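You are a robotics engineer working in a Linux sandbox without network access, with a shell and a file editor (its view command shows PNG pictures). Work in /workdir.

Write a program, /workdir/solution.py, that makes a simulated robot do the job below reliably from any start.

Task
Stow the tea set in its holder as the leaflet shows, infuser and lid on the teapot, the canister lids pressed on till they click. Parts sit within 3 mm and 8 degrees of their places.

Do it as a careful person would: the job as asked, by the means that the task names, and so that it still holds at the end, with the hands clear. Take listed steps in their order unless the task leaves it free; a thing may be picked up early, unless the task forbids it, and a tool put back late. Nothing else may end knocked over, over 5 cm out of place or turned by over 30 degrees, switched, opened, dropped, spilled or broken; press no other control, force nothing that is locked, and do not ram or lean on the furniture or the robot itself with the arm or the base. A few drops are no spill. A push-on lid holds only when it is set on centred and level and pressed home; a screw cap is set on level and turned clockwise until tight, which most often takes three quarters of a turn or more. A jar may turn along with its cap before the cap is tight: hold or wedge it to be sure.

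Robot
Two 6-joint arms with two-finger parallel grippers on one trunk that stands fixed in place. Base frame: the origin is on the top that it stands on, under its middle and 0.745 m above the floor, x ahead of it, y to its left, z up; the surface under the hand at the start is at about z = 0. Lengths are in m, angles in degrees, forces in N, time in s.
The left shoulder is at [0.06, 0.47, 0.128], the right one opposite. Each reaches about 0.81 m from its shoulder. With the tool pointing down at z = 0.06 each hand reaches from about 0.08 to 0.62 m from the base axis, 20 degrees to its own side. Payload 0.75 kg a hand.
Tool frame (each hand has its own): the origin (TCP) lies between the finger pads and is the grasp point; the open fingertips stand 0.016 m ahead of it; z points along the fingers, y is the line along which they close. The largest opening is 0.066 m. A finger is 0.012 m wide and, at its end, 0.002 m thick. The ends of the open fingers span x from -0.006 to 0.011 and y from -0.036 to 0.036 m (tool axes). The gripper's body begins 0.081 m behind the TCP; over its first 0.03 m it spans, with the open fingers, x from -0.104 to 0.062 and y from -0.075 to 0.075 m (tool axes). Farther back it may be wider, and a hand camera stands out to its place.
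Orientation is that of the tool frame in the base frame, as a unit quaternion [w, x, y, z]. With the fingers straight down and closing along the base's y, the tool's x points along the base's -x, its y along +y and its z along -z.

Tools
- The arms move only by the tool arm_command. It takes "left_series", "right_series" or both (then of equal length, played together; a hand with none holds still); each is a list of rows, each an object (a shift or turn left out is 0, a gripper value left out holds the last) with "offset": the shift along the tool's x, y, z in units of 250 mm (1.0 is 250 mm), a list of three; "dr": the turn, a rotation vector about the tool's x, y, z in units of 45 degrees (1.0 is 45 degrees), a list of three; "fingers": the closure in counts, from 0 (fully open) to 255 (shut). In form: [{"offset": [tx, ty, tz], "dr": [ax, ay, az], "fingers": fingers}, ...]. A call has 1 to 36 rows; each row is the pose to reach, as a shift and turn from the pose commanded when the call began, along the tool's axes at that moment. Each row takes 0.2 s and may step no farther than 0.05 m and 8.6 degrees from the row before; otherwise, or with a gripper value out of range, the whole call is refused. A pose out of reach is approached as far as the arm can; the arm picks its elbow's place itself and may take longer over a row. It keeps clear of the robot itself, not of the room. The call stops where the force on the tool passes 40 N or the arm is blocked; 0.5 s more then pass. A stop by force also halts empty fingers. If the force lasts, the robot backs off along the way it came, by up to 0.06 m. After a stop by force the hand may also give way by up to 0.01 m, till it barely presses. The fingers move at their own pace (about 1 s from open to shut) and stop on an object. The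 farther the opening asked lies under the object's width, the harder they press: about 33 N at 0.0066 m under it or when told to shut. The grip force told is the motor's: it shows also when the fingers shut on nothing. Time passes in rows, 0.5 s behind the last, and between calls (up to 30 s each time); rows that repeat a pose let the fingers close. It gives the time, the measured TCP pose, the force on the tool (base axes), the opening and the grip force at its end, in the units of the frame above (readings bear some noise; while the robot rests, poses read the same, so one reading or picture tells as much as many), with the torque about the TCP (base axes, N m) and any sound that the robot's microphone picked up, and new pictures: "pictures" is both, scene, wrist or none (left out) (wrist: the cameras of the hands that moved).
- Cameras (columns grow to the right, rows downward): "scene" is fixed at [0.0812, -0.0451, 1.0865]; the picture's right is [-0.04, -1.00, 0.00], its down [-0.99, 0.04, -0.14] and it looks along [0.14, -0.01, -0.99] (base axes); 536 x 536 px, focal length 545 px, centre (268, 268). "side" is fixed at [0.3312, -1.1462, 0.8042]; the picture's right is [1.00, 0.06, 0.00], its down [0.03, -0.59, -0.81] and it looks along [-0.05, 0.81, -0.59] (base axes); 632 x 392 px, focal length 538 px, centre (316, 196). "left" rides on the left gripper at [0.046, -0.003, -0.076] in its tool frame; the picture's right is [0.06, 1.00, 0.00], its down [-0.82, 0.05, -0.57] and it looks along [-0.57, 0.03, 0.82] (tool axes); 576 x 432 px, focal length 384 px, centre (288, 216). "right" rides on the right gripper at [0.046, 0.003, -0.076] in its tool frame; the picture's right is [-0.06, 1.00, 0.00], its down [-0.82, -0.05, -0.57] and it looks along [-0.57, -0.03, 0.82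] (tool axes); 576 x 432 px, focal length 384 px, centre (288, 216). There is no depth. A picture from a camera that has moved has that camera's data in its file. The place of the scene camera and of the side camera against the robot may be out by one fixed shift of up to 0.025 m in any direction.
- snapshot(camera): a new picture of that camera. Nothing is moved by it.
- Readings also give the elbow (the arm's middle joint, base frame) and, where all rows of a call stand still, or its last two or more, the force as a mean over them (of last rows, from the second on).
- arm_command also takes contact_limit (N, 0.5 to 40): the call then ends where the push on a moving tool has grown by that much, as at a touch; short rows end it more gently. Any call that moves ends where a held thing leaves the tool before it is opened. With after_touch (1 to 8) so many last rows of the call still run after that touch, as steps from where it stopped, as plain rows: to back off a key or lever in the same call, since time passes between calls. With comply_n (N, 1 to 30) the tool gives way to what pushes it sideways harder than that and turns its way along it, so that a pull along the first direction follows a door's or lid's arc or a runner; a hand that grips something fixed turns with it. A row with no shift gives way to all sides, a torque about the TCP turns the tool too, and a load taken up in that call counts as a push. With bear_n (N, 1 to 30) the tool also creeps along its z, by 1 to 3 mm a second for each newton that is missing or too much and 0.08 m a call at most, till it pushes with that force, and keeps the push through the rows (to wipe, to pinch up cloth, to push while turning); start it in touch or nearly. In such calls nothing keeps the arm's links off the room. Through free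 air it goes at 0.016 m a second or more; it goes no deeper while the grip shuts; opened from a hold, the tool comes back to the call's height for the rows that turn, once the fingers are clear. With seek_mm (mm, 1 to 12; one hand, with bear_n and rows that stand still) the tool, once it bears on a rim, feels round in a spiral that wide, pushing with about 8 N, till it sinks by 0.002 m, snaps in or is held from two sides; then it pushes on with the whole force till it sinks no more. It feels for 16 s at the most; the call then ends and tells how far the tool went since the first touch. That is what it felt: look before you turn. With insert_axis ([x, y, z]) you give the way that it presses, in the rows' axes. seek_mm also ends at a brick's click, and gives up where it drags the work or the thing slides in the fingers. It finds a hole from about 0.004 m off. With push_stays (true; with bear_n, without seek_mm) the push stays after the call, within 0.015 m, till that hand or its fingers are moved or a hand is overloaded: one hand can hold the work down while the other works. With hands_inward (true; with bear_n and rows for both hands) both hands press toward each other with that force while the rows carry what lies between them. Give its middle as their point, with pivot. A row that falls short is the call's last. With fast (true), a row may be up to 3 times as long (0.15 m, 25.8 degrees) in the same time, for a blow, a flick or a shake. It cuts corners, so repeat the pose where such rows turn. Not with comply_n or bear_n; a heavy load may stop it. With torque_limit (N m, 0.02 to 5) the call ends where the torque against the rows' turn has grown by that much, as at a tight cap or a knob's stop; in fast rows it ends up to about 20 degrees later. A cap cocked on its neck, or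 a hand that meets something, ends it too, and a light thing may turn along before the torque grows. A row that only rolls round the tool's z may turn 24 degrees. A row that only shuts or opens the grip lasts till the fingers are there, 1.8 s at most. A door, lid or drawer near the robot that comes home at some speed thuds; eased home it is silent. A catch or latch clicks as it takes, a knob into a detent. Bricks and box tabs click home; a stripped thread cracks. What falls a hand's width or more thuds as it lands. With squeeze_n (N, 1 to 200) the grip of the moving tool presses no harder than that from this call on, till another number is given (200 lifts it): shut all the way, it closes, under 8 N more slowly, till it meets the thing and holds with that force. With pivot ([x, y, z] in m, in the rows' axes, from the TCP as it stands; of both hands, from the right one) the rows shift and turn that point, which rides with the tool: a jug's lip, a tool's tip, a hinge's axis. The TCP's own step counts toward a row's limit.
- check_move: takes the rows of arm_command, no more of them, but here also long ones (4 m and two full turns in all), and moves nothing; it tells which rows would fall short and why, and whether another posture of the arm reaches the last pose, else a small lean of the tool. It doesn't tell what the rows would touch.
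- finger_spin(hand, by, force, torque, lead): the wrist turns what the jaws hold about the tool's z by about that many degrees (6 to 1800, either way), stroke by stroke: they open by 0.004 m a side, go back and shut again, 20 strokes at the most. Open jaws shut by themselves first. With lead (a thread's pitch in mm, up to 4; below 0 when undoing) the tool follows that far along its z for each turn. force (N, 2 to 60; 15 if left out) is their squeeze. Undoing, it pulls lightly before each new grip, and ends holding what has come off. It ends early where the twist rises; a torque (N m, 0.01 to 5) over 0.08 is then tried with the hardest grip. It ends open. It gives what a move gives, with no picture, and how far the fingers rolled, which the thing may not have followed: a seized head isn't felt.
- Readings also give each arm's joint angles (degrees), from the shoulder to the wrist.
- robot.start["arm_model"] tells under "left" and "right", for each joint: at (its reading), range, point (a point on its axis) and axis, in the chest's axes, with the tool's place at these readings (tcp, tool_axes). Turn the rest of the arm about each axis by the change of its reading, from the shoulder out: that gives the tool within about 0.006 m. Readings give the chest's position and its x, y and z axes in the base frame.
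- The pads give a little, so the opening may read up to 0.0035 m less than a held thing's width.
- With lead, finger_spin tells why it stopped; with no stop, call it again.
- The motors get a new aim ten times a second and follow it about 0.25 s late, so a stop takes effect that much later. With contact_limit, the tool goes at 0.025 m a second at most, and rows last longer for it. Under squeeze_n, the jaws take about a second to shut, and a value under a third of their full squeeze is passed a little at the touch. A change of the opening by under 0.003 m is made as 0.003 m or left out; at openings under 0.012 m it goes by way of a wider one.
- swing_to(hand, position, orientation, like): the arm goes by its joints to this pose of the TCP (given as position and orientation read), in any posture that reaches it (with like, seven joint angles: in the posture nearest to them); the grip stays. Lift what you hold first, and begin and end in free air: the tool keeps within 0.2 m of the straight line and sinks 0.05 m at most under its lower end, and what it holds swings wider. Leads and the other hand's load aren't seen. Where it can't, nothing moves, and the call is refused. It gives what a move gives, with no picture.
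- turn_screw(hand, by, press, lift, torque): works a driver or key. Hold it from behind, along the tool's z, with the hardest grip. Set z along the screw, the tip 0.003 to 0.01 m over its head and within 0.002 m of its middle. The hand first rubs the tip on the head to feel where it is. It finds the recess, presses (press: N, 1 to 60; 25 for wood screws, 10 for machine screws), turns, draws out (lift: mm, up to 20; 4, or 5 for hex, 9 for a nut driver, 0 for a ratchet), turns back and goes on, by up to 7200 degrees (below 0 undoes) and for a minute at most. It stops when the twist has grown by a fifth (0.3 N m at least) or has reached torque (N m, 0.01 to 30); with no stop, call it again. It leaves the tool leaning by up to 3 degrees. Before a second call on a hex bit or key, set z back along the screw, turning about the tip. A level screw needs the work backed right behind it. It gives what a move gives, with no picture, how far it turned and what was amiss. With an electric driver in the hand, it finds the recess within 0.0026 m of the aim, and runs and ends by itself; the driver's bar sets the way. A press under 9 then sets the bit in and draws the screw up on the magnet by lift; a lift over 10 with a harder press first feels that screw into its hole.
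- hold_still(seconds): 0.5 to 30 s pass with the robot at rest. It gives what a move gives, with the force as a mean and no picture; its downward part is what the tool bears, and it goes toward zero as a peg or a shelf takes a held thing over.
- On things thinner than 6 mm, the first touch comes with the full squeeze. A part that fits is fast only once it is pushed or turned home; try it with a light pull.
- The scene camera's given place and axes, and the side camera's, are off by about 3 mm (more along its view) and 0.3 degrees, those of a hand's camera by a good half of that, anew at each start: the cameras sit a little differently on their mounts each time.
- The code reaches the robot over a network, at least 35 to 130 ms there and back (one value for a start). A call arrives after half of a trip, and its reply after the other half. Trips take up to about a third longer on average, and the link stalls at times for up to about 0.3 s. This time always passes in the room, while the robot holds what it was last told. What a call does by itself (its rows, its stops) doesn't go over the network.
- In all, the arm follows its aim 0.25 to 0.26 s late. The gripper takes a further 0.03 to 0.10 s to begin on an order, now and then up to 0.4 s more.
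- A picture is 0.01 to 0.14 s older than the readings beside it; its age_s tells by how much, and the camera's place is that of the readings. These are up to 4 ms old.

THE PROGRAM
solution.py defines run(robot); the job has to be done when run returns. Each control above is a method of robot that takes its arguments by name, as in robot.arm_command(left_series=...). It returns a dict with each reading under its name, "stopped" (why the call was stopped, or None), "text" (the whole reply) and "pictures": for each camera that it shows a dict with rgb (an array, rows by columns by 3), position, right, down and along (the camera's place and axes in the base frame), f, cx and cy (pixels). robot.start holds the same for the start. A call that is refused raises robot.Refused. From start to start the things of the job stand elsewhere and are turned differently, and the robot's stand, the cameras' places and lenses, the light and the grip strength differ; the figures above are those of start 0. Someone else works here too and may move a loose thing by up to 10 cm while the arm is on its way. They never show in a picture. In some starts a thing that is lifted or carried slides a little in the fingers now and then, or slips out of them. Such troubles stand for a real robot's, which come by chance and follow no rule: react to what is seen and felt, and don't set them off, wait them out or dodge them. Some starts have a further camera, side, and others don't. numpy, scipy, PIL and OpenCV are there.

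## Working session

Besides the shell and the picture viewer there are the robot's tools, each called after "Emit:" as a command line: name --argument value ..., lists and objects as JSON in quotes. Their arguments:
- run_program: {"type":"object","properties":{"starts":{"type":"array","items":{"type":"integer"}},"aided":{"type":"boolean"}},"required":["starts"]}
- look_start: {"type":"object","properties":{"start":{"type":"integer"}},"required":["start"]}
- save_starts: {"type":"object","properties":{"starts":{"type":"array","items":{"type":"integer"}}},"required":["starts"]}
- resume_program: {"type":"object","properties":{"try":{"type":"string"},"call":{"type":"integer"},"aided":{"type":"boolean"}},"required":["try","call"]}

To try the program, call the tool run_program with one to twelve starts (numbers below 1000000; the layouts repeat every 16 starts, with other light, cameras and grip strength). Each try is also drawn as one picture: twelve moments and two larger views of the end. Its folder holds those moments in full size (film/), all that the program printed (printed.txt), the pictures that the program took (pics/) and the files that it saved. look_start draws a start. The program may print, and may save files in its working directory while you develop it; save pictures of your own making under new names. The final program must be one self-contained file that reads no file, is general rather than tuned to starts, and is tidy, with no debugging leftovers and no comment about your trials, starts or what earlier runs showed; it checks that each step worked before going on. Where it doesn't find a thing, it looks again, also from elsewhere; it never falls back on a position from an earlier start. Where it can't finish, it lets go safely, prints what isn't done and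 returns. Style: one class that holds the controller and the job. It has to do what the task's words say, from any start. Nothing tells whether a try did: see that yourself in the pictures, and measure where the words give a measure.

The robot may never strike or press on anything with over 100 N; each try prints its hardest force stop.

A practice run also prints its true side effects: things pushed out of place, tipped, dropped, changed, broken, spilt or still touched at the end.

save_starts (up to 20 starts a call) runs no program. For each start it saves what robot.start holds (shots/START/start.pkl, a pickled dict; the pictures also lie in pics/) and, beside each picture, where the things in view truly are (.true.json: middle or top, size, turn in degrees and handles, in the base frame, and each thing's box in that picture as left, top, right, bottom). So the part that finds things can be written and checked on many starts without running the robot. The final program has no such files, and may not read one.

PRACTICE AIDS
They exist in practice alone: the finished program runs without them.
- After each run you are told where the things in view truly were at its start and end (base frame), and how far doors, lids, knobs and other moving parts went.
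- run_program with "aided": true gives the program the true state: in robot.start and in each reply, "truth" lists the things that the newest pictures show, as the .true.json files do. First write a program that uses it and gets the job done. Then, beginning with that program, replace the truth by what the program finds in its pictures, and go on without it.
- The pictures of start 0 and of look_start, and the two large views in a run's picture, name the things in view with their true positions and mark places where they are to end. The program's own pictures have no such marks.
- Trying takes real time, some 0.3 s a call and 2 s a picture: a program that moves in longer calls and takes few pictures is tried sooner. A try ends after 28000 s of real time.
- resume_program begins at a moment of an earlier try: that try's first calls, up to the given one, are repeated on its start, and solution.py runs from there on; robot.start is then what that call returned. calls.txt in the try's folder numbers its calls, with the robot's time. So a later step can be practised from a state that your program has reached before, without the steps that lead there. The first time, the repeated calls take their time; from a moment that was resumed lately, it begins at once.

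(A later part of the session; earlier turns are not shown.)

```bash
cd /workdir; cat src/e_room.py src/f_finding.py
```

```text
# ------------------------------------------------------------------------------------ the room

# The holder stands halfway along the table, and y is counted from there. An urn stands beyond the table's right end.
BACK_WALL, LEFT_WALL, URN = 0.685, 0.665, np.array([0.6, -0.95, 0.25, 0.6])
TABLE_CELLS = np.array([(x, y, 0) for x in np.arange(-0.03, 0.65, 0.02) for y in np.arange(-0.6, 0.61, 0.02)])
PAD, FINGERTIP = np.array([0.003, 0, 0.010]), np.array([0.003, 0, 0.016])
FULL_OPENING = 0.066
FINGER_EDGES = np.vstack([np.linspace(tip, root, 9) for tip, root in (
    ((8.3, 0, 16), (16, 7, -60)), ((-1.6, 0, 16), (-29, 8, -60)),
    ((8.3, 3.4, 16), (23, 35, -60)), ((-1.6, 3.4, 16), (-29, 30, -60)))] + [[(26, 42, -46), (26, 20, -46), (-15, 42, -46)]])
GRIPPER_BODY = MM * np.array(
    [(x, y, z) for z in (-81, -111) for x in (-40, -13, 13, 40) for y in range(-75, 76, 25)]
    + [(x, y, z) for z in (-81, -111) for x in (-104, -82, -60, 65) for y in (-28, 0, 28)]
    + [(64, y, -64) for y in (-22, 0, 22)]
    + [(45 * x, 45 * y, z) for z in (-150, -200) for x, y in ((1, 0), (-1, 0), (0, 1), (0, -1))], float)
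# Posts are upright cylinders: x, y, radius, top. These are the camera mast and the feet of the arms.
ROBOT_POSTS = np.array([(0, 0, 0.058, 0.085), (-0.005, 0, 0.04, 0.9)] + [
    (x, y, radius, top) for y in (0.47, -0.47)
    for x, radius, top in ((0.06, 0.112, 0.015), (0.06, 0.088, 0.12), (0.06, 0.076, 0.19), (-0.08, 0.085, 0.095))])


def stands_on_table(thing):
    return tilt_of(thing.pose) < 3 * DEG and thing.pose[2, 3] < 0.006


def middle_of(kind, pose):
    return carried(pose, KINDS[kind].shape.height / 2 * UP)


def posts_of(thing):
    kind, pose = KINDS[thing.kind], thing.pose
    radius, height = kind.shape.radius, kind.shape.height
    if tilt_of(pose) < 15 * DEG:
        posts = np.vstack([(0, radius, height), kind.posts])
        tops = carried(pose, posts[:, :1] * (1, 0, 0) + posts[:, 2:] * UP)
        return np.c_[tops[:, :2], posts[:, 1], tops[:, 2]]
    points = carried(pose, kind.shape.hull)
    return np.c_[points[:, :2], np.full(len(points), 4 * MM), np.full(len(points), points[:, 2].max())]


def clearance(room, points):
    """Each point's distance from the holder, the leaflet, the posts and the walls."""
    def outside(*gaps):
        gaps = np.array(gaps)
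        return np.where(gaps.max(0) > 0, norm(np.maximum(gaps, 0), axis=0), gaps.max(0))

    posts = outside(norm(points[:, None, :2] - room.posts[:, :2], axis=2) - room.posts[:, 2], points[:, 2:] - room.posts[:, 3])
    x, y, z = carried(inv(room.leaflet), points).T
    leaflet = outside(z * np.sin(LEAFLET_LEAN) - x * np.cos(LEAFLET_LEAN), abs(y) - room.leaflet_half, z - 0.285) - 8 * MM
    x, y, z = carried(inv(room.holder), points).T
    holder = outside(abs(x) - HOLDER_HALF[0], abs(y) - HOLDER_HALF[1], z - HOLDER_TOP)
    return np.min([posts.min(1), leaflet, holder, BACK_WALL - points[:, 0], room.left_wall - points[:, 1]], 0)


def over_holder(holder, points, margin=0.0):
    return np.all(abs(carried(inv(holder), points)[..., :2]) < HOLDER_HALF + margin, -1)


def wall_gap(left_wall, hand, joints):
    """The room between the left wall and the corner of the upper arm, which swings out behind the shoulder."""
    return left_wall - SHOULDER[hand][1] - 0.3 * np.sin(joints[0]) * np.sin(joints[1]) - 0.02


def hand_clearance(room, hand, pose, joints, opening, load=None):
    """The least room left round the arm, its gripper and the points of a load (in tool axes).

    The fingertips may come close to the table and to the holder's top.
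    """
    fingers = carried(pose, np.vstack(on_fingers(FINGER_EDGES, opening)))
    body = carried(pose, GRIPPER_BODY)
    upper_arm = about_z(joints[0]) @ about_y(joints[1] + ELBOW_BEND)[:, 2]
    elbow = SHOULDER[hand] + UPPER_ARM * upper_arm
    forearm = np.linspace(elbow, pose[:3, 3] - HAND_LENGTH * pose[:3, 2], 5)
    along = np.clip((body - SHOULDER[hand]) @ upper_arm, 0, UPPER_ARM)
    on_holder = over_holder(room.holder, fingers)
    above = fingers[:, 2] - HOLDER_TOP * on_holder
    fingers[:, 2] += on_holder * np.clip(0.015 - above, 0, 0.015) * (above > -MM)
    gaps = [clearance(room, np.vstack([fingers, body])).min(), above.min() + 0.012 * (above.min() > -MM),
            body[:, 2].min() - 0.005, clearance(room, forearm).min() - 0.04, wall_gap(room.left_wall, hand, joints),
            norm(body - SHOULDER[hand] - np.outer(along, upper_arm), axis=1).min() - 0.04]
    if load is not None:
        load = carried(pose, load)
        gaps += [clearance(room, load).min(), load[:, 2].min()]
    return min(gaps)


LEANS, STEEP_LEANS, MOST_SLANT = (0, 10, 18, 25, 32), tuple(range(39, 141, 7)), 62
HOVER, SLIDE_ROOM = 0.018, 0.006


def slant_of(tool):
    """How far the fingers point away from straight down, in degrees."""
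    return 180 - tilt_of(tool) / DEG


def leans_for(hold, *poses):
    """The leans of the fingers (degrees) that may suit a thing in all these poses, each with the least slant it takes."""
    tilts = np.array([tilt_of(pose @ hold.axes) / DEG for pose in poses])
    leans = [lean for lean in LEANS + STEEP_LEANS * bool(tilts.max() > 20)
             if lean <= hold.steepest and abs(lean - tilts).max() < MOST_SLANT]
    return [(signed, norm(lean - tilts)) for lean in sorted(leans, key=lambda lean: norm(lean - tilts)) for signed in {lean, -lean}]


def grip_on(hold, turn, lean):
    """The tool's pose in the thing's axes."""
    rotation = pointing_down(turn, lean)
    return hold.axes @ frame((hold.tip + 0.006 * np.cos(lean) + 0.005 * abs(np.sin(lean))) * UP - rotation @ PAD, rotation)


def backed_off(kind, grip, gap):
    """The grip drawn back along the fingers till their tips are so far clear of the thing."""
    near = kind.shape.body[abs(kind.shape.body[:, 0] - carried(grip, PAD)[0]) < 0.035]
    return grip @ frame((0, 0, carried(inv(grip), near)[:, 2].min() - FINGERTIP[2] - gap))


def look_at(kind, grip):
    """The pose behind a grip from which the camera has the whole thing in view."""
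    length = np.ptp(kind.shape.hull[:, 0])
    return backed_off(kind, grip, 0.026 + 0.4 * length) @ frame((max(0.4 * length - 0.015, 0), 0, 0))


def facing(arm, target, heading, lean, distance):
    """The tool's pose from which the camera has the target at that distance, well ahead of the fingers."""
    rotation = pointing_down(heading, lean)
    return frame(target - distance * pointing_down(heading, lean + 20 * DEG)[:, 2] - rotation @ arm.mount[:3, 3], rotation)


def stations(kind, pose, grip, height):
    """The tool's poses in taking or leaving a thing: at the grip, so far above it, and looking on."""
    return [pose @ grip, raised(pose @ grip, height), pose @ look_at(kind, grip)]


def wide(hold):
    return min(hold.width + 0.016, FULL_OPENING)


def loose(hold):
    return min(hold.width + 0.009, FULL_OPENING)


# ------------------------------------------------------------------------------------- finding

def top_view(view, height, corner, size, step):
    """The picture laid out on a level plane: the points, their colours, and which of them are in sight."""
    x, y = np.meshgrid(corner[0] + step * np.arange(size[0]), corner[1] + step * np.arange(size[1]), indexing="ij")
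    points = np.stack([x, y, np.full(x.shape, height)], -1)
    pixels = project(view, points)
    return points, sample(view.rgb, pixels), in_sight(view, pixels)


def find_holder(view, filled=()):
    """The best fit of the holder to the scene camera's picture: a wooden board with the pockets' outlines."""
    step = 4 * MM
    points, colours, seen = top_view(view, HOLDER_TOP, (0, -0.5), (175, 250), step)
    warmth = np.log((colours[..., 0] + 5) / (colours[..., 2] + 5)) * seen
    wood = np.clip((warmth - 0.25) / 0.25, 0, 1).astype(np.float32)
    offsets = step * np.stack(np.meshgrid(*[np.arange(-56, 57)] * 2, indexing="ij"), -1)
    guesses = []
    for yaw in DEG * np.arange(-45, 46, 5):
        beyond = np.max(abs(offsets @ about_z(yaw)[:2, :2]) - HOLDER_HALF, -1)
        match = cv2.filter2D(wood, -1, np.float32((beyond < 0) * 2 - (beyond < 0.02)), borderType=cv2.BORDER_CONSTANT)
        guesses.append((match.max(), yaw, points.reshape(-1, 3)[match.argmax()]))
    fits = [fit_edges(view, holder_shape(filled), standing(x, y, 0, yaw), (8, 8, 15, 0.1, 0.1, 3), reach=4, restarts=3)
            for _, yaw, (x, y, _) in sorted(guesses, key=lambda guess: -guess[0])[:3]]
    return max(fits, key=lambda fit: fit.support)


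def find_leaflet(view, holder):
    """The foot of the leaflet, which leans behind the holder, or None."""
    shape = flat_shape(np.vstack([LEAFLET_CORNERS, LEAFLET_CORNERS[:1]]) / MM, spacing=8, rising=True)
    fits = [fit_edges(view, shape, standing(x, holder[1, 3] + y, holder[2, 3]), (10, 12, 2, 0.1, 1, 1.5), reach=4)
            for x in (0.51, 0.54) for y in np.linspace(-0.1, 0.1, 9)]
    best = max(fits, key=lambda fit: fit.support)
    return best.pose if best.support > 0.7 else None


def in_full_view(view, spots):
    """Whether a thing that stands on each spot would show whole, near and from well above."""
    round_about = np.vstack([ring_edges(0.03, height, 6)[0] for height in (0, 0.05)])
    rays = view.pose[:3, 3] - spots
    return (in_sight(view, project(view, spots[:, None] + round_about)).all(1)
            & (norm(rays, axis=1) < 0.48) & (unit(rays)[:, 2] > 0.65))


def masked(view):
    """A copy of the view in which more may be hidden."""
    edge_strength(view)
    return Record(**{**vars(view), "hidden": view.hidden.copy()})


def pixels_within(view, points):
    """Marks the pixels in sight within the convex hull of the points."""
    marked = Record(**{**vars(view), "hidden": np.zeros_like(view.hidden)})
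    hide(marked, points, 0)
    return marked.hidden > view.hidden


def table_colour(view):
    """The colour of the table in this picture, taken from the bluer half of what is in sight of it."""
    _, colours, seen = top_view(view, 0, (-0.05, -0.6), (140, 240), 5 * MM)
    colours = colours[seen] if seen.sum() > 20 else view.rgb[::8, ::8].reshape(-1, 3)
    blueness = (colours[:, 2] + 6) / (colours[:, 0] + 6)
    return np.median(colours[blueness >= np.median(blueness)], 0)


def tint_of(colours, table):
    """Red and blue against green, in logarithms and relative to the table."""
    logs = np.log((colours + 4) / (table + 4))
    return logs[..., [0, 2]] - logs[..., 1:2]


def colour_at(view, kind, pose, table):
    """The name of the colour that shows where a part of this kind would be.

    A canister's tea does not count, and its shoulder counts as much as its side, which mirrors the table.
    """
    inside = pixels_within(view, carried(pose, kind.shape.body))
    patches = [view.rgb[inside]]
    if kind.shape is CANISTER:
        shoulder = carried(pose, ring_edges(0.0199, 0.05, 60)[0])
        pixels = project(view, shoulder[np.argsort(norm(shoulder - view.pose[:3, 3], axis=1))[:26]])
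        patches = [view.rgb[inside & ~pixels_within(view, carried(pose, ring_edges(0.019, CANISTER.height, 16)[0]))],
                   sample(view.rgb, pixels[None])[0][in_sight(view, pixels)]]
    tint = np.mean([tint_of(patch.mean(0), table) for patch in patches if len(patch)] or [np.zeros(2)], 0)
    return min(TINTS, key=lambda name: norm(tint - TINTS[name]))


def colour_fits(view, kind, pose):
    """Tells the black canister and its lid from the gold ones, which have the same shapes."""
    return kind.shape not in (CANISTER, CANISTER_LID) or (
        (colour_at(view, kind, pose, table_colour(view)) in ("gold", "clay")) == (kind.colour == "gold"))


def upright_guesses(view, table):
    """Where parts may stand on the table, by the rings of their tops; the tongs as a long brown streak."""
    level, eye = 0.02, view.pose[2, 3]
    middle = on_level(view, view.centre * (1, 0.7), level)[:2]
    points, colours, seen = top_view(view, level, middle - 0.28, (560, 560), MM)
    dx, dy = (cv2.Sobel(np.log(colours + 20), cv2.CV_32F, *order) * 0.375 for order in ((0, 1), (1, 0)))
    xx, xy, yy = ((a * b).sum(2) for a, b in ((dx, dx), (dx, dy), (dy, dy)))
    fields = [field * seen / (xx + yy + 0.02) for field in (xx - yy, 2 * xy)]
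    x, y = np.meshgrid(*[np.arange(-45, 46)] * 2, indexing="ij")
    for name, kind in KINDS.items():
        if kind.shape.ring is not None:
            radius, height = kind.shape.ring
            ring = np.exp(-0.5 * ((np.hypot(x, y) - radius / MM * (eye - level) / (eye - height)) / 0.9) ** 2)
            match = sum(cv2.filter2D(field, -1, np.float32(ring / ring.sum() * wave(2 * np.arctan2(y, x))),
                                     borderType=cv2.BORDER_CONSTANT) for field, wave in zip(fields, (np.cos, np.sin)))
            peaks = points[(match == cv2.dilate(match, np.ones((15, 15)))) & (match > 0.36)]
            yield from ((name, standing(*spot[:2])) for spot in on_level(view, project(view, peaks), height))
    brown = cv2.morphologyEx(np.uint8(seen & (tint_of(colours, table)[..., 0] > 0.27)), cv2.MORPH_CLOSE, np.ones((5, 5)))
    for contour in cv2.findContours(brown, cv2.RETR_EXTERNAL, cv2.CHAIN_APPROX_SIMPLE)[0]:
        (column, row), (width, length), angle = cv2.minAreaRect(contour)
        if 115 < max(width, length) < 165 and min(width, length) < 45:
            spot = on_level(view, project(view, points[0, 0] + MM * np.array([row, column, 0])), 0.012)
            yield "tongs", standing(*spot[:2], 0, (90 * (width > length) - angle) * DEG)


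def fit_any_turn(view, name, guess, spread):
    """Fits a part whose turn about its upright axis is not known."""
    kind = KINDS[name]
    if not kind.turns:
        return fit_edges(view, kind.shape, guess, (*spread, 0), reach=3, restarts=2)
    fits = [fit_edges(view, kind.shape, guess @ standing(0, 0, 0, turn * DEG), (*spread, 3.5), reach=3)
            for turn in range(0, 360, 180 if name == "tongs" else 10)]
    best = max(fits, key=lambda fit: fit.support)
    return fit_edges(view, kind.shape, best.pose, (1, 1, 0.5, 0.1, 0.1, 6), search=False, reach=3, restarts=4)


def share_in_sight(view, thing):
    return in_sight(view, project(view, carried(thing.pose, KINDS[thing.kind].shape.hull))).mean()


def evidence(fit):
    return fit.seen * (fit.support - 0.25)


def spot_things(view):
    """The parts that stand on the table; of rival readings of one spot, that with the most edges."""
    table, found = table_colour(view), []
    for name, guess in upright_guesses(view, table):
        if name == "tongs" or colour_at(view, KINDS[name], guess, table) == KINDS[name].colour:
            fit = fit_any_turn(view, name, guess, (6 if name == "tongs" else 2, 2, 1.2, 0.3, 0.3))
            if fit.support > 0.48:
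                found.append(Record(kind=name, pose=fit.pose, place=None, evidence=evidence(fit), doubtful=False))
    kept = []
    for thing in sorted(found, key=lambda thing: -thing.evidence):
        tops = [project(view, carried(each.pose, KINDS[each.kind].shape.height * UP)) for each in [thing] + kept]
        if all(norm(tops[0] - top) > 0.025 * view.f / norm(thing.pose[:3, 3] - view.pose[:3, 3]) for top in tops[1:]):
            kept.append(thing)
    return [thing for thing in kept if share_in_sight(view, thing) > 0.85]


RESTING_TILTS = (0, 33, 60, 85, 132, 180)


def resting(name, spot, rotation):
    """The pose of a part that is turned so, with its middle over the spot and touching the spot's level."""
    pose = frame(spot - middle_of(name, frame(rotation=rotation)), rotation)
    return raised(pose, spot[2] - carried(pose, KINDS[name].shape.body)[:, 2].min())


def tipped(name, tilt, step):
    """The rotations of a part that leans so far, toward every so many degrees; the tongs roll sideways."""
    headings = range(0, 360, step if tilt % 180 or KINDS[name].turns else 360)
    return [about_z(heading * DEG) @ about_y(tilt * DEG) @ about_z(np.pi / 2 * (name == "tongs")) for heading in headings]


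def hide_holder_edges(view, holder):
    for depth in (0, 0.015, HOLDER_TOP):
        pixels, normals, _ = outline_in(view, holder_shape(), raised(holder, -depth), np.zeros(3))
        strokes = np.clip(pixels[:, None] + np.array([[6], [-6]]) * (normals[:, None, ::-1] * (1, -1)), -999, 999)
        cv2.polylines(view.hidden, strokes.astype(np.int32), False, 1, 4)


def strange_spots(view, holder):
    """The spots on the table or the holder round which the edges in sight crowd most."""
    crowd = cv2.GaussianBlur(np.maximum(edge_strength(view).max(0) - 0.3, 0) * (view.hidden == 0), (0, 0), 20)
    peaks = np.argwhere(((crowd == cv2.dilate(crowd, np.ones((41, 41)))) & (crowd > 0.004))[10:-10, 10:-10]) + 10
    for row, column in sorted(peaks, key=lambda peak: -crowd[tuple(peak)]):
        high, low = (on_level(view, (column, row), level + 0.02) - 0.02 * UP for level in (HOLDER_TOP, 0))
        yield high if over_holder(holder, high) else low


def fit_tumbled(view, name, guess, spread, **options):
    """Fits a part in any pose; the spread holds in the base's axes, about the part's middle.

    Points that show in one spot count once, or else any straight edge would pass for a rim seen edge on.
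    """
    def outline(eye):
        points, tangents = KINDS[name].shape.outline(carried(inv(within), eye))
        points = carried(within, points)
        across = unit(points - eye) @ np.linalg.svd(eye[None])[2][1:].T * norm(eye)
        _, single = np.unique(np.round(across / (2 * MM)) @ (1, 1000), return_index=True)
        return points[single], tangents[single] @ within[:3, :3].T

    middle = frame(middle_of(name, guess))
    within = inv(middle) @ guess
    fit = fit_edges(view, Record(outline=outline, rising=False), middle, spread, **options)
    fit.pose = fit.pose @ within
    return fit


def fit_stray(view, name, spot):
    """The best few fits of a part that may have come to rest in any way near the spot; in the holder it may have sunk."""
    tongs, sunk = name == "tongs", 6 * (spot[2] > 0.01)
    tilts = (0, 90) if tongs else range(0, 181, 18) if sunk else RESTING_TILTS
    guesses = [resting(name, spot - sunk * MM * UP, rotation) for tilt in tilts
               for rotation in tipped(name, tilt, 15 if tongs or not tilt else 30)]
    fits = [fit_tumbled(view, name, guess, (*[25 if tongs else 11] * 2, 1.5 + sunk, 6, 6, 8)) for guess in guesses]
    return sorted((fit_tumbled(view, name, fit.pose, (4, 4, 1 + sunk / 2, 5, 5, 6), restarts=6)
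                   for fit in sorted(fits, key=evidence)[-6:]), key=evidence)
```

```bash
cd /workdir; cat src/g_class.py
```

```text
# ------------------------------------------------------------------------------ controller, job

class Setback(Exception):
    """A step did not go as planned; the job looks again and goes on."""


class NoWay(Setback):
    """A move was not begun, as no clear way was found."""


class Lost(Setback):
    """A thing was not found anywhere."""


class TeaSetStower:
    """Drives the two arms and does the job."""

    def __init__(self, robot):
        self.robot = robot
        self.arms = {hand: Record(hand=hand, side=np.zeros(6), error=np.zeros(len(ERROR_SPREAD)), sights=[], rests=[],
                                  friction=FRICTION, bias=np.zeros(6), offset=np.zeros(6), droop=np.ones(6), in_step=False,
                                  held=None, hold=None, grip=None, parked=False) for hand in HANDS}
        self.things = []
        self.holder = standing(0.36, 0)
        self.leaflet, self.leaflet_half = standing(0.50, 0), 0.35
        self.table = standing(0, -0.085)
        self.scene_error, self.calibrated = np.eye(4), False
        self.last_seen, self.doubts, self.clicked, self.fallen = {}, Counter(), set(), set()
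        self.filling, self.tried, self.trouble, self.attempt = None, [], None, 0
        self.note(robot.start)
        for arm in self.arms.values():
            arm.aim = arm.read
            arm.mount = inv(arm.read) @ camera_pose(robot.start["pictures"][arm.hand])
            self.find_mount(arm, robot.start["pictures"][arm.hand])

    # ---------------------------------------------------------------------------------- moving

    def note(self, reply):
        for arm in self.arms.values():
            w, x, y, z = reply[f"{arm.hand}_orientation"]
            arm.read = frame(reply[f"{arm.hand}_position"], Rotation.from_quat([x, y, z, w]).as_matrix())
            arm.joints = inverse(arm.hand, arm.read)
            arm.width = reply[f"{arm.hand}_grip_width"]
        if any(sound in str(reply.get("heard")) for sound in ("snap", "click")):
            self.clicked.add(self.filling)

    @staticmethod
    def tool(arm):
        return true_tool(arm.hand, arm.joints, arm.error)

    def get_in_step(self, arm):
        """Makes the commanded pose known again, as it is not at the start or after a stop."""
        x, y, z, w = Rotation.from_matrix(arm.read[:3, :3]).as_quat()
        aim = arm.read
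        try:
            reply = self.robot.swing_to(hand=arm.hand, position=aim[:3, 3].tolist(), orientation=[w, x, y, z])
        except self.robot.Refused:
            return
        self.note(reply)
        arm.aim, arm.in_step = (arm.read, False) if reply["stopped"] else (aim, True)

    def play(self, arm, aims, opening=None, **options):
        """Commands the poses one after the other, in as many rows and calls as that takes."""
        poses = [arm.aim]
        for aim in aims:
            last = poses[-1]
            count = int(max(norm(aim[:3, 3] - last[:3, 3]) / 0.049, norm(vector_of(last[:3, :3].T @ aim[:3, :3])) / (8.5 * DEG))) + 1
            poses += [between(last, aim, (n + 1) / count) for n in range(count)]
        fingers = {}
        if opening is not None:
            fingers = {"fingers": int(np.clip(round(255 * (1 - opening / FULL_OPENING)), 0, 255))}
        for first in range(1, len(poses), 36):
            steps = [inv(arm.aim) @ pose for pose in poses[first:first + 36]]
            rows = [{"offset": (step[:3, 3] / 0.25).tolist(), "dr": (vector_of(step[:3, :3]) / (45 * DEG)).tolist(), **fingers}
                    for step in steps]
            reply = self.robot.arm_command(**{f"{arm.hand}_series": rows}, **options)
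            self.note(reply)
            arm.aim = poses[first:first + 36][-1]
            if reply["stopped"] or "out of reach" in reply["text"]:
                arm.aim, arm.in_step = arm.read, False
                raise Setback(f"the {arm.hand} arm was stopped: {reply['stopped'] or 'out of reach'}")
        return reply

    def drive(self, arm, path, afresh=False, opening=None):
        """Leads the joints along a path. Each aim runs ahead by the joint's friction and makes up for its sag.

        A short move goes on from the present aim, so that a joint that need not move stays as it is.
        """
        def lead(joints):
            return arm.side * arm.friction - arm.droop * sag(arm.hand, joints)

        shown = inverse(arm.hand, arm.aim) - arm.joints - lead(arm.joints)
        resting = np.all(abs(path - arm.joints) < 0.02 * DEG, 0)
        arm.offset = -arm.bias if afresh else arm.offset + np.where(resting, 1, TRUST) * (shown - arm.offset)
        arm.side = np.where(resting, np.clip(arm.side, -SLACK, SLACK), arm.side)
        aims, last = [], arm.joints
        for joints in path:
            step = np.where(abs(joints - last) > 0.02 * DEG, joints - last, 0)
            arm.side, last = np.clip(arm.side + BRISKNESS * step / arm.friction, -1, 1), last + step
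            aims.append(forward(arm.hand, joints + lead(joints) + arm.offset))
        moved = (abs(path[-1] - arm.joints) > 1.5 * DEG) & (abs(arm.side) == 1)
        arm.parked = False
        self.play(arm, aims + aims[-1:], opening)
        if afresh and arm.in_step and not arm.held:
            self.learn_friction(arm, moved)

    @staticmethod
    def learn_friction(arm, moved):
        """Fits each joint's friction, sag and bias to where it has come to rest so far."""
        arm.rests.append(np.c_[arm.joints - inverse(arm.hand, arm.aim), -arm.side * FRICTION, sag(arm.hand, arm.joints),
                               np.full(6, 0.1 * DEG)] * moved[:, None] / (0.15 * DEG))
        usual, weight = np.array([1, 1, 0]), np.diag([1 / 0.3 ** 2, 1 / 0.3 ** 2, 1])
        friction, arm.droop, bias = np.transpose([
            np.linalg.solve(rest[:, 1:].T @ rest[:, 1:] + weight, rest[:, 1:].T @ rest[:, 0] + weight @ usual)
            for rest in np.swapaxes(arm.rests, 0, 1)])
        arm.friction, arm.bias = friction * FRICTION, bias * 0.1 * DEG

    def glide(self, arm, *poses, stride=0.02, opening=None):
        """A short move in straight lines."""
        ways = [straight(a, b, stride) for a, b in zip((self.tool(arm),) + poses, poses)]
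        path = [true_joints(arm.hand, pose, arm.error) for way in ways for pose in way]
        if not in_range(path, FULL_RANGE) or wall_gap(self.table[1, 3] + LEFT_WALL, arm.hand, path[-1]) < -2 * MM:
            raise NoWay(f"the {arm.hand} arm cannot reach that far")
        self.drive(arm, path, opening=opening)

    def set_fingers(self, arm, opening):
        return self.play(arm, [arm.aim], opening)

    def room(self, *without):
        without += tuple(arm.held for arm in self.arms.values())
        posts = [posts_of(thing) for thing in self.things if thing not in without]
        return Record(posts=np.vstack([ROBOT_POSTS, URN + (0, self.table[1, 3], 0, 0)] + posts), holder=self.holder,
                      leaflet=self.leaflet, leaflet_half=self.leaflet_half, left_wall=self.table[1, 3] + LEFT_WALL)

    def travel(self, arm, goal, opening=None):
        """Takes the hand to a pose in free air by the lowest way that keeps clear of everything."""
        for other in self.arms.values():
            if other is not arm and not other.parked and self.calibrated:
                self.park(other)
        if not arm.in_step:
            self.get_in_step(arm)
        room, start = self.room(), self.tool(arm)
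        load = arm.held and np.vstack([carried(inv(start) @ raised(start, -drop) @ arm.grip, KINDS[arm.held.kind].shape.hull)
                                       for drop in (0, SLIDE_ROOM)])
        width = arm.width if opening is None else max(arm.width, opening)

        def room_at(pose):
            joints = true_joints(arm.hand, pose, arm.error)
            return hand_clearance(room, arm.hand, pose, joints, width, load) if in_range(joints, FULL_RANGE) else -1

        wanted = min(0.014, room_at(start) - MM, room_at(goal) - MM)
        lowest = min(start[2, 3], goal[2, 3])
        best = Record(room=-1)
        for lift, pull in itertools.product((0, 0.02, 0.04, 0.07, 0.1, 0.14, 0.19), (0, 0.05, -0.05, 0.11, None)):
            up, over = (lifted(arm, pose, max(lowest + lift - pose[2, 3], 0)) for pose in (start, goal))
            across = by_joints(arm.hand, up, over) if pull is None else swing(arm.hand, up, over, pull)
            poses = straight(start, up) * int(up[2, 3] > start[2, 3]) + across + straight(over, goal) * int(over[2, 3] > goal[2, 3])
            least = np.inf
            for pose, previous in zip(poses, [start] + poses):
                for probe in (between(previous, pose, 0.5), pose):
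                    spare = min(0.014 - wanted, 0.3 * min(apart(probe, start), apart(probe, goal)))
                    least = min(least, room_at(probe) - spare)
                if least <= best.room:
                    break
            if least > best.room:
                best = Record(room=least, poses=poses)
            if least >= wanted:
                break
        if best.room < max(min(wanted, 0) - 0.006, -0.03):
            raise NoWay(f"the {arm.hand} arm finds no clear way")
        self.drive(arm, [true_joints(arm.hand, pose, arm.error) for pose in best.poses], afresh=True, opening=opening)

    def park(self, arm):
        inward = -np.sign(SHOULDER[arm.hand][1]) * 6 * DEG
        arm.parked = True
        try:
            self.travel(arm, frame(SHOULDER[arm.hand] + about_z(inward) @ (0.33, 0, 0.16), pointing_down(inward)))
        except Setback:
            arm.parked = False
            raise
        arm.parked = True

    # ---------------------------------------------------------------------------------- looking

    def look(self, arm):
        return self.view_of(arm, self.robot.snapshot(camera=arm.hand)["pictures"][arm.hand], self.tool(arm), arm.width)

    @staticmethod
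    def view_of(arm, picture, tool, opening):
        """A picture of the hand's camera, with the fingers masked."""
        view = make_view(picture, tool @ arm.mount @ frame(rotation=rotation_of(arm.error[18:])))
        view.tool = tool
        for part in (FINGER_BLADE, FINGER_BASE):
            for points in on_fingers(part, opening):
                hide(view, carried(tool, points), 4)
        return view

    @staticmethod
    def hide_things(view, things):
        for thing in things:
            hide(view, carried(thing.pose, KINDS[thing.kind].shape.hull), 5)

    def hide_room(self, view):
        """Hides the leaflet with its pictures of the parts, and the robot's mast and feet."""
        across = np.linspace(LEAFLET_CORNERS[:2], LEAFLET_CORNERS[:1:-1], 15)
        hide(view, carried(self.leaflet, np.linspace(across[:, 0], across[:, 1], 15).reshape(-1, 3)), 4)
        for x, y, radius, top in ROBOT_POSTS:
            hide(view, np.vstack([ring_edges(radius - 0.012, z, 12, (x, y))[0] for z in np.linspace(0, min(top, 0.2), 5)]), 0)

    def see_holder(self, view, spread=(2, 2, 1.2, 0.25, 0.25, 0.35), guess=None, reach=5):
        """The holder as it appears from here, or None. The things' own outlines are left out."""
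        view = masked(view)
        self.hide_things(view, self.things)
        shape = holder_shape([thing.place for thing in self.placed_things()])
        fit = fit_edges(view, shape, self.holder if guess is None else guess, spread, view.tool[:3, 3], reach=reach)
        return fit if fit.support > 0.6 and fit.seen >= 20 else None

    def find_mount(self, arm, picture):
        """Places the camera against the fingers that it sees."""
        view = make_view(picture, arm.mount)
        fit = fit_edges(view, fingers_shape(arm.width), np.eye(4), (3, 3, 3, 0.2, 0.2, 0.2), arm.mount[:3, 3], reach=5)
        if fit.support > 0.6:
            arm.mount = inv(fit.pose) @ arm.mount
        return fit.support > 0.6

    def calibrate(self, arm):
        """Looks at the holder from several sides and fits the arm's errors to what it sees."""
        def misfit(error):
            rows = [error / ERROR_SPREAD]
            for joints, camera in arm.sights:
                tool, seen = true_tool(arm.hand, joints, error), camera @ inv(arm.mount @ frame(rotation=rotation_of(error[18:])))
                rows += [(tool - seen)[:3, 3] / (0.6 * MM), vector_of(tool[:3, :3] @ seen[:3, :3].T) / (0.12 * DEG)]
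            return np.concatenate(rows)

        side = np.sign(SHOULDER[arm.hand][1])
        stands = [(-0.05, 0.07, 0.19, 0, 5), (-0.03, 0.03, 0.15, 45, 15), (-0.06, 0.08, 0.15, -50, -8), (0, -0.02, 0.15, 0, 25),
                  (0.02, 0.09, 0.16, 25, -12), (-0.05, 0.02, 0.14, -35, 18), (-0.04, 0.09, 0.17, 70, 0), (0, 0.05, 0.2, -15, 10),
                  (-0.02, 0.1, 0.22, 0, 0), (-0.07, 0.05, 0.2, 20, 10)]
        for x, y, z, turn, lean in stands:
            target = carried(self.holder, (x, side * y, HOLDER_TOP))
            heading = np.arctan2(*(target - SHOULDER[arm.hand])[1::-1]) + side * turn * DEG
            goal = facing(arm, target, heading, lean * DEG, (z + 0.04) / np.cos((lean + 20) * DEG))
            joints = true_joints(arm.hand, goal, arm.error)
            if not in_range(joints) or hand_clearance(self.room(), arm.hand, goal, joints, FULL_OPENING) < 0.012:
                continue
            self.travel(arm, goal)
            view = self.look(arm)
            spread = (17, 17, 6, 3, 3, 3) if not arm.sights else (6, 6, 4, 1.5, 1.5, 1.5)
            fit = self.see_holder(view, spread, reach=20)
            if fit and fit.seen > 110 and fit.support > 0.7:
                arm.sights.append((arm.joints, self.holder @ inv(fit.pose) @ view.pose))
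                arm.error = least_squares(misfit, arm.error, x_scale=ERROR_SPREAD).x
            if len(arm.sights) >= 7:
                break
        if len(arm.sights) < 3:
            raise Setback(f"the {arm.hand} hand's camera does not make out the holder")

    def look_from_above(self):
        picture = self.robot.snapshot(camera="scene")["pictures"]["scene"]
        return make_view(picture, self.scene_error @ camera_pose(picture))

    def get_bearings(self):
        """Finds the holder and the leaflet from above, then calibrates both arms on the holder."""
        self.withdraw()
        view = self.look_from_above()
        fit = find_holder(view)
        if fit.support < 0.45:
            raise Setback("the scene camera does not show the holder")
        leaflet = find_leaflet(view, fit.pose)
        self.holder = laid_flat(fit.pose)
        if leaflet is not None:
            self.leaflet, self.leaflet_half = laid_flat(leaflet), LEAFLET_HALF
        for arm in self.arms.values():
            arm.sights = []
            self.calibrate(arm)
            self.park(arm)
        shift = np.mean([arm.error[12:14] for arm in self.arms.values()], 0)
        for arm in self.arms.values():
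            arm.error[12:14] -= shift
        self.holder[:2, 3] -= shift
        self.leaflet[:2, 3] -= shift
        self.scene_error = frame((self.holder - fit.pose)[:3, 3]) @ self.scene_error
        self.follow_holder()
        self.table, self.calibrated = standing(0, self.holder[1, 3]), True

    def follow_holder(self):
        """Looks from above whether the holder has been moved, and if so takes over its new place."""
        view, filled = self.look_from_above(), [thing.place for thing in self.placed_things()]
        old = fit_edges(view, holder_shape(filled), self.holder, (1.5, 1.5, 1, 0.1, 0.1, 0.5))
        new = find_holder(view, filled)
        self.trace("above", old.support, new.support, unlike(new.pose, self.holder))
        if new.support > old.support + 0.15 and unlike(laid_flat(new.pose), self.holder, 0.005, 2 * DEG) > 1:
            for thing in self.placed_things():
                thing.pose = laid_flat(new.pose) @ inv(self.holder) @ thing.pose
            self.holder = laid_flat(new.pose)
            raise Setback("the holder has been moved")

    def lookouts(self, cells, height):
        """The poses at this height that the arms can take with ease, and the cells that show from each."""
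        room, found = self.room(), []
        for arm in self.arms.values():
            view = self.view_of(arm, self.robot.start["pictures"][arm.hand], np.eye(4), FULL_OPENING)
            mount = view.pose
            for bearing, reach, turn, lean in itertools.product(
                    DEG * np.arange(-120, 121, 15), (0.15, 0.24, 0.33, 0.42, 0.5), DEG * np.array([0, 60, -60]), (-22, -8)):
                pose = frame(SHOULDER[arm.hand] + about_z(bearing) @ (reach, 0, height - SHOULDER[arm.hand][2]),
                             pointing_down(bearing + turn, lean * DEG))
                if pose[0, 3] > -0.05 and abs(pose[1, 3] - self.table[1, 3]) < 0.6 and self.effort(arm, room, [pose], FULL_OPENING) < 2:
                    view.pose = pose @ mount
                    found.append(Record(arm=arm, pose=pose, shown=in_full_view(view, cells)))
        return found

    def sweep(self, height, focus=None):
        """Gives pictures from above till they cover the table, first round the focus if there is one."""
        cells = carried(self.table, TABLE_CELLS)
        cells = cells[clearance(self.room(*self.things), cells + 0.045 * UP) > 0.01]
        worth = np.ones(len(cells)) if focus is None else np.exp(-norm(cells - focus * (1, 1, 0), axis=1) / 0.06)
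        lookouts = self.lookouts(cells, height)

        def gain(lookout):
            arm = lookout.arm
            way = norm(inverse(arm.hand, lookout.pose) - arm.joints)
            return worth[lookout.shown].sum() / (1.5 + way + 2 * arm.parked)

        while lookouts := [lookout for lookout in lookouts if np.count_nonzero(worth[lookout.shown]) > 2]:
            best = max(lookouts, key=gain)
            lookouts = [lookout for lookout in lookouts if lookout is not best]
            try:
                self.travel(best.arm, best.pose, FULL_OPENING)
            except NoWay:
                continue
            view = self.look(best.arm)
            yield view
            worth[in_full_view(view, cells)] = 0

    def on_table(self, spot):
        """Whether a thing can stand on the table there."""
        x, y, _ = spot - self.table[:3, 3]
        return x > -0.06 and y > -0.63 and clearance(self.room(*self.things), spot[None] * (1, 1, 0))[0] > 0.005

    def loose_things(self, kind=None):
        return [thing for thing in self.things if not thing.place and kind in (None, thing.kind)]

    def placed_things(self):
        return [thing for thing in self.things if thing.place]

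    def forget(self, thing, fallen=False):
        self.last_seen[thing.kind] = middle_of(thing.kind, thing.pose)
        self.things.remove(thing)
        if fallen:
            self.fallen.add(thing.kind)

    def take_stock(self, view):
        """Brings the list of loose things up to date with what the picture shows of the table."""
        view = masked(view)
        self.hide_room(view)
        self.hide_things(view, itertools.filterfalse(stands_on_table, self.things))
        hide(view, carried(self.holder, HOLDER_CORNERS), 2)
        spotted = [thing for thing in spot_things(view) if self.on_table(thing.pose[:3, 3])]
        for thing in list(filter(stands_on_table, self.things)):
            twin = next((new for new in spotted if apart(new.pose, thing.pose) < 0.022), None)
            if twin:
                spotted.remove(twin)
                clearer, moved = twin.evidence > thing.evidence, apart(twin.pose, thing.pose) > 0.008
                if (clearer or moved) if twin.kind == thing.kind else (
                        clearer and (twin.kind in self.missing() or thing.kind in self.surplus())):
                    thing.kind, thing.pose, thing.evidence = twin.kind, twin.pose, twin.evidence
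            elif in_full_view(view, thing.pose[None, :3, 3])[0] and share_in_sight(view, thing) == 1:
                if fit_edges(view, KINDS[thing.kind].shape, thing.pose, (3, 3, 2, 1, 1, 3), restarts=3).support < 0.35:
                    self.forget(thing)
        for thing in spotted:
            thing.doubtful = thing.kind in self.fallen
        self.things += spotted
        self.trace("stock", view, spotted)

    def without_known(self, view):
        """A copy of the view in which the room, the holder's edges and the things that are beyond doubt are hidden."""
        view, fit = masked(view), self.see_holder(view, (4, 4, 3, 1, 1, 1), reach=7)
        self.hide_room(view)
        self.hide_things(view, [thing for thing in self.things
                                if thing.place or not (thing.doubtful or thing.kind in self.surplus())])
        hide_holder_edges(view, fit.pose if fit else self.holder)
        return view

    def strays(self, view, kind):
        """Gives what in this picture may be a fallen part of this kind, the likeliest first."""
        view = self.without_known(view)
        spots = (spot for spot in strange_spots(view, self.holder) if spot[2] > 0 or self.on_table(spot))
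        fits = [fit_stray(view, kind, spot)[-1] for spot in itertools.islice(spots, 3)]
        self.trace("strays", view, kind, fits)
        for fit in sorted(fits, key=evidence, reverse=True):
            if evidence(fit) > 13 and fit.support > 0.52:
                yield Record(kind=kind, pose=fit.pose, place=None, evidence=evidence(fit), doubtful=True)

    def face(self, target, headings, leans, distance):
        """Takes a hand to where its camera looks at the target along one of the headings. Gives that arm."""
        room = self.room()
        options = [Record(arm=arm, pose=facing(arm, target, heading, lean * DEG, distance), effort=number + 4 * arm.parked)
                   for arm, heading, (number, lean) in itertools.product(self.arms.values(), headings, enumerate(leans))]
        for option in options:
            option.effort += self.effort(option.arm, room, [option.pose], FULL_OPENING)
        best = min(options, key=lambda option: option.effort)
        if not np.isfinite(best.effort):
            raise NoWay("no hand can look from there")
        self.tried.append((best.arm, best.pose))
        self.travel(best.arm, best.pose, FULL_OPENING)
        return best.arm

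    def examine(self, thing):
        """Looks at a doubtful thing from two sides and takes over the pose that fits both pictures best, or forgets it."""
        middle, headings, views = middle_of(thing.kind, thing.pose), DEG * np.arange(0, 360, 30), []
        with suppress(NoWay):
            while len(views) < 2:
                arm = self.face(middle, headings, (22, 14, 6, -4, -14), 0.21 if thing.kind == "tongs" else 0.17)
                views.append(self.without_known(self.look(arm)))
                headings = headings[np.cos(headings - heading_of(self.tool(arm))) < 0.6]
        spot = np.r_[middle[:2], HOLDER_TOP * over_holder(self.holder, middle)]
        readings = [[fit_tumbled(view, thing.kind, pose, (2.5, 2.5, 2.5, 3, 3, 3), restarts=4) for view in views]
                    for pose in [thing.pose] + [fit.pose for view in views for fit in fit_stray(view, thing.kind, spot)]]
        best = max(readings, key=lambda fits: sum(map(evidence, fits)))
        self.trace("examined", thing, views, readings, best)
        self.things.remove(thing)
        if (sum(map(evidence, best)) > 35 and np.mean([fit.support for fit in best]) > 0.6
                and any(colour_fits(view, KINDS[thing.kind], fit.pose) for view, fit in zip(views, best))):
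            thing.pose, thing.doubtful = between(best[0].pose, best[-1].pose, 0.5), False
            if tilt_of(thing.pose) < 8 * DEG and thing.pose[2, 3] < 0.006:
                thing.pose = laid_flat(thing.pose)
            self.things = [other for other in self.things if other.place or norm(
                middle_of(other.kind, other.pose) - middle_of(thing.kind, thing.pose)) > 0.02] + [thing]

    def missing(self):
        return Counter(spot.kind for spot in PLACES.values()) - Counter(thing.kind for thing in self.things)

    def surplus(self):
        return Counter(thing.kind for thing in self.things) - Counter(spot.kind for spot in PLACES.values())

    def survey(self):
        for view in self.sweep(0.23):
            self.take_stock(view)
            if not self.missing():
                break
```

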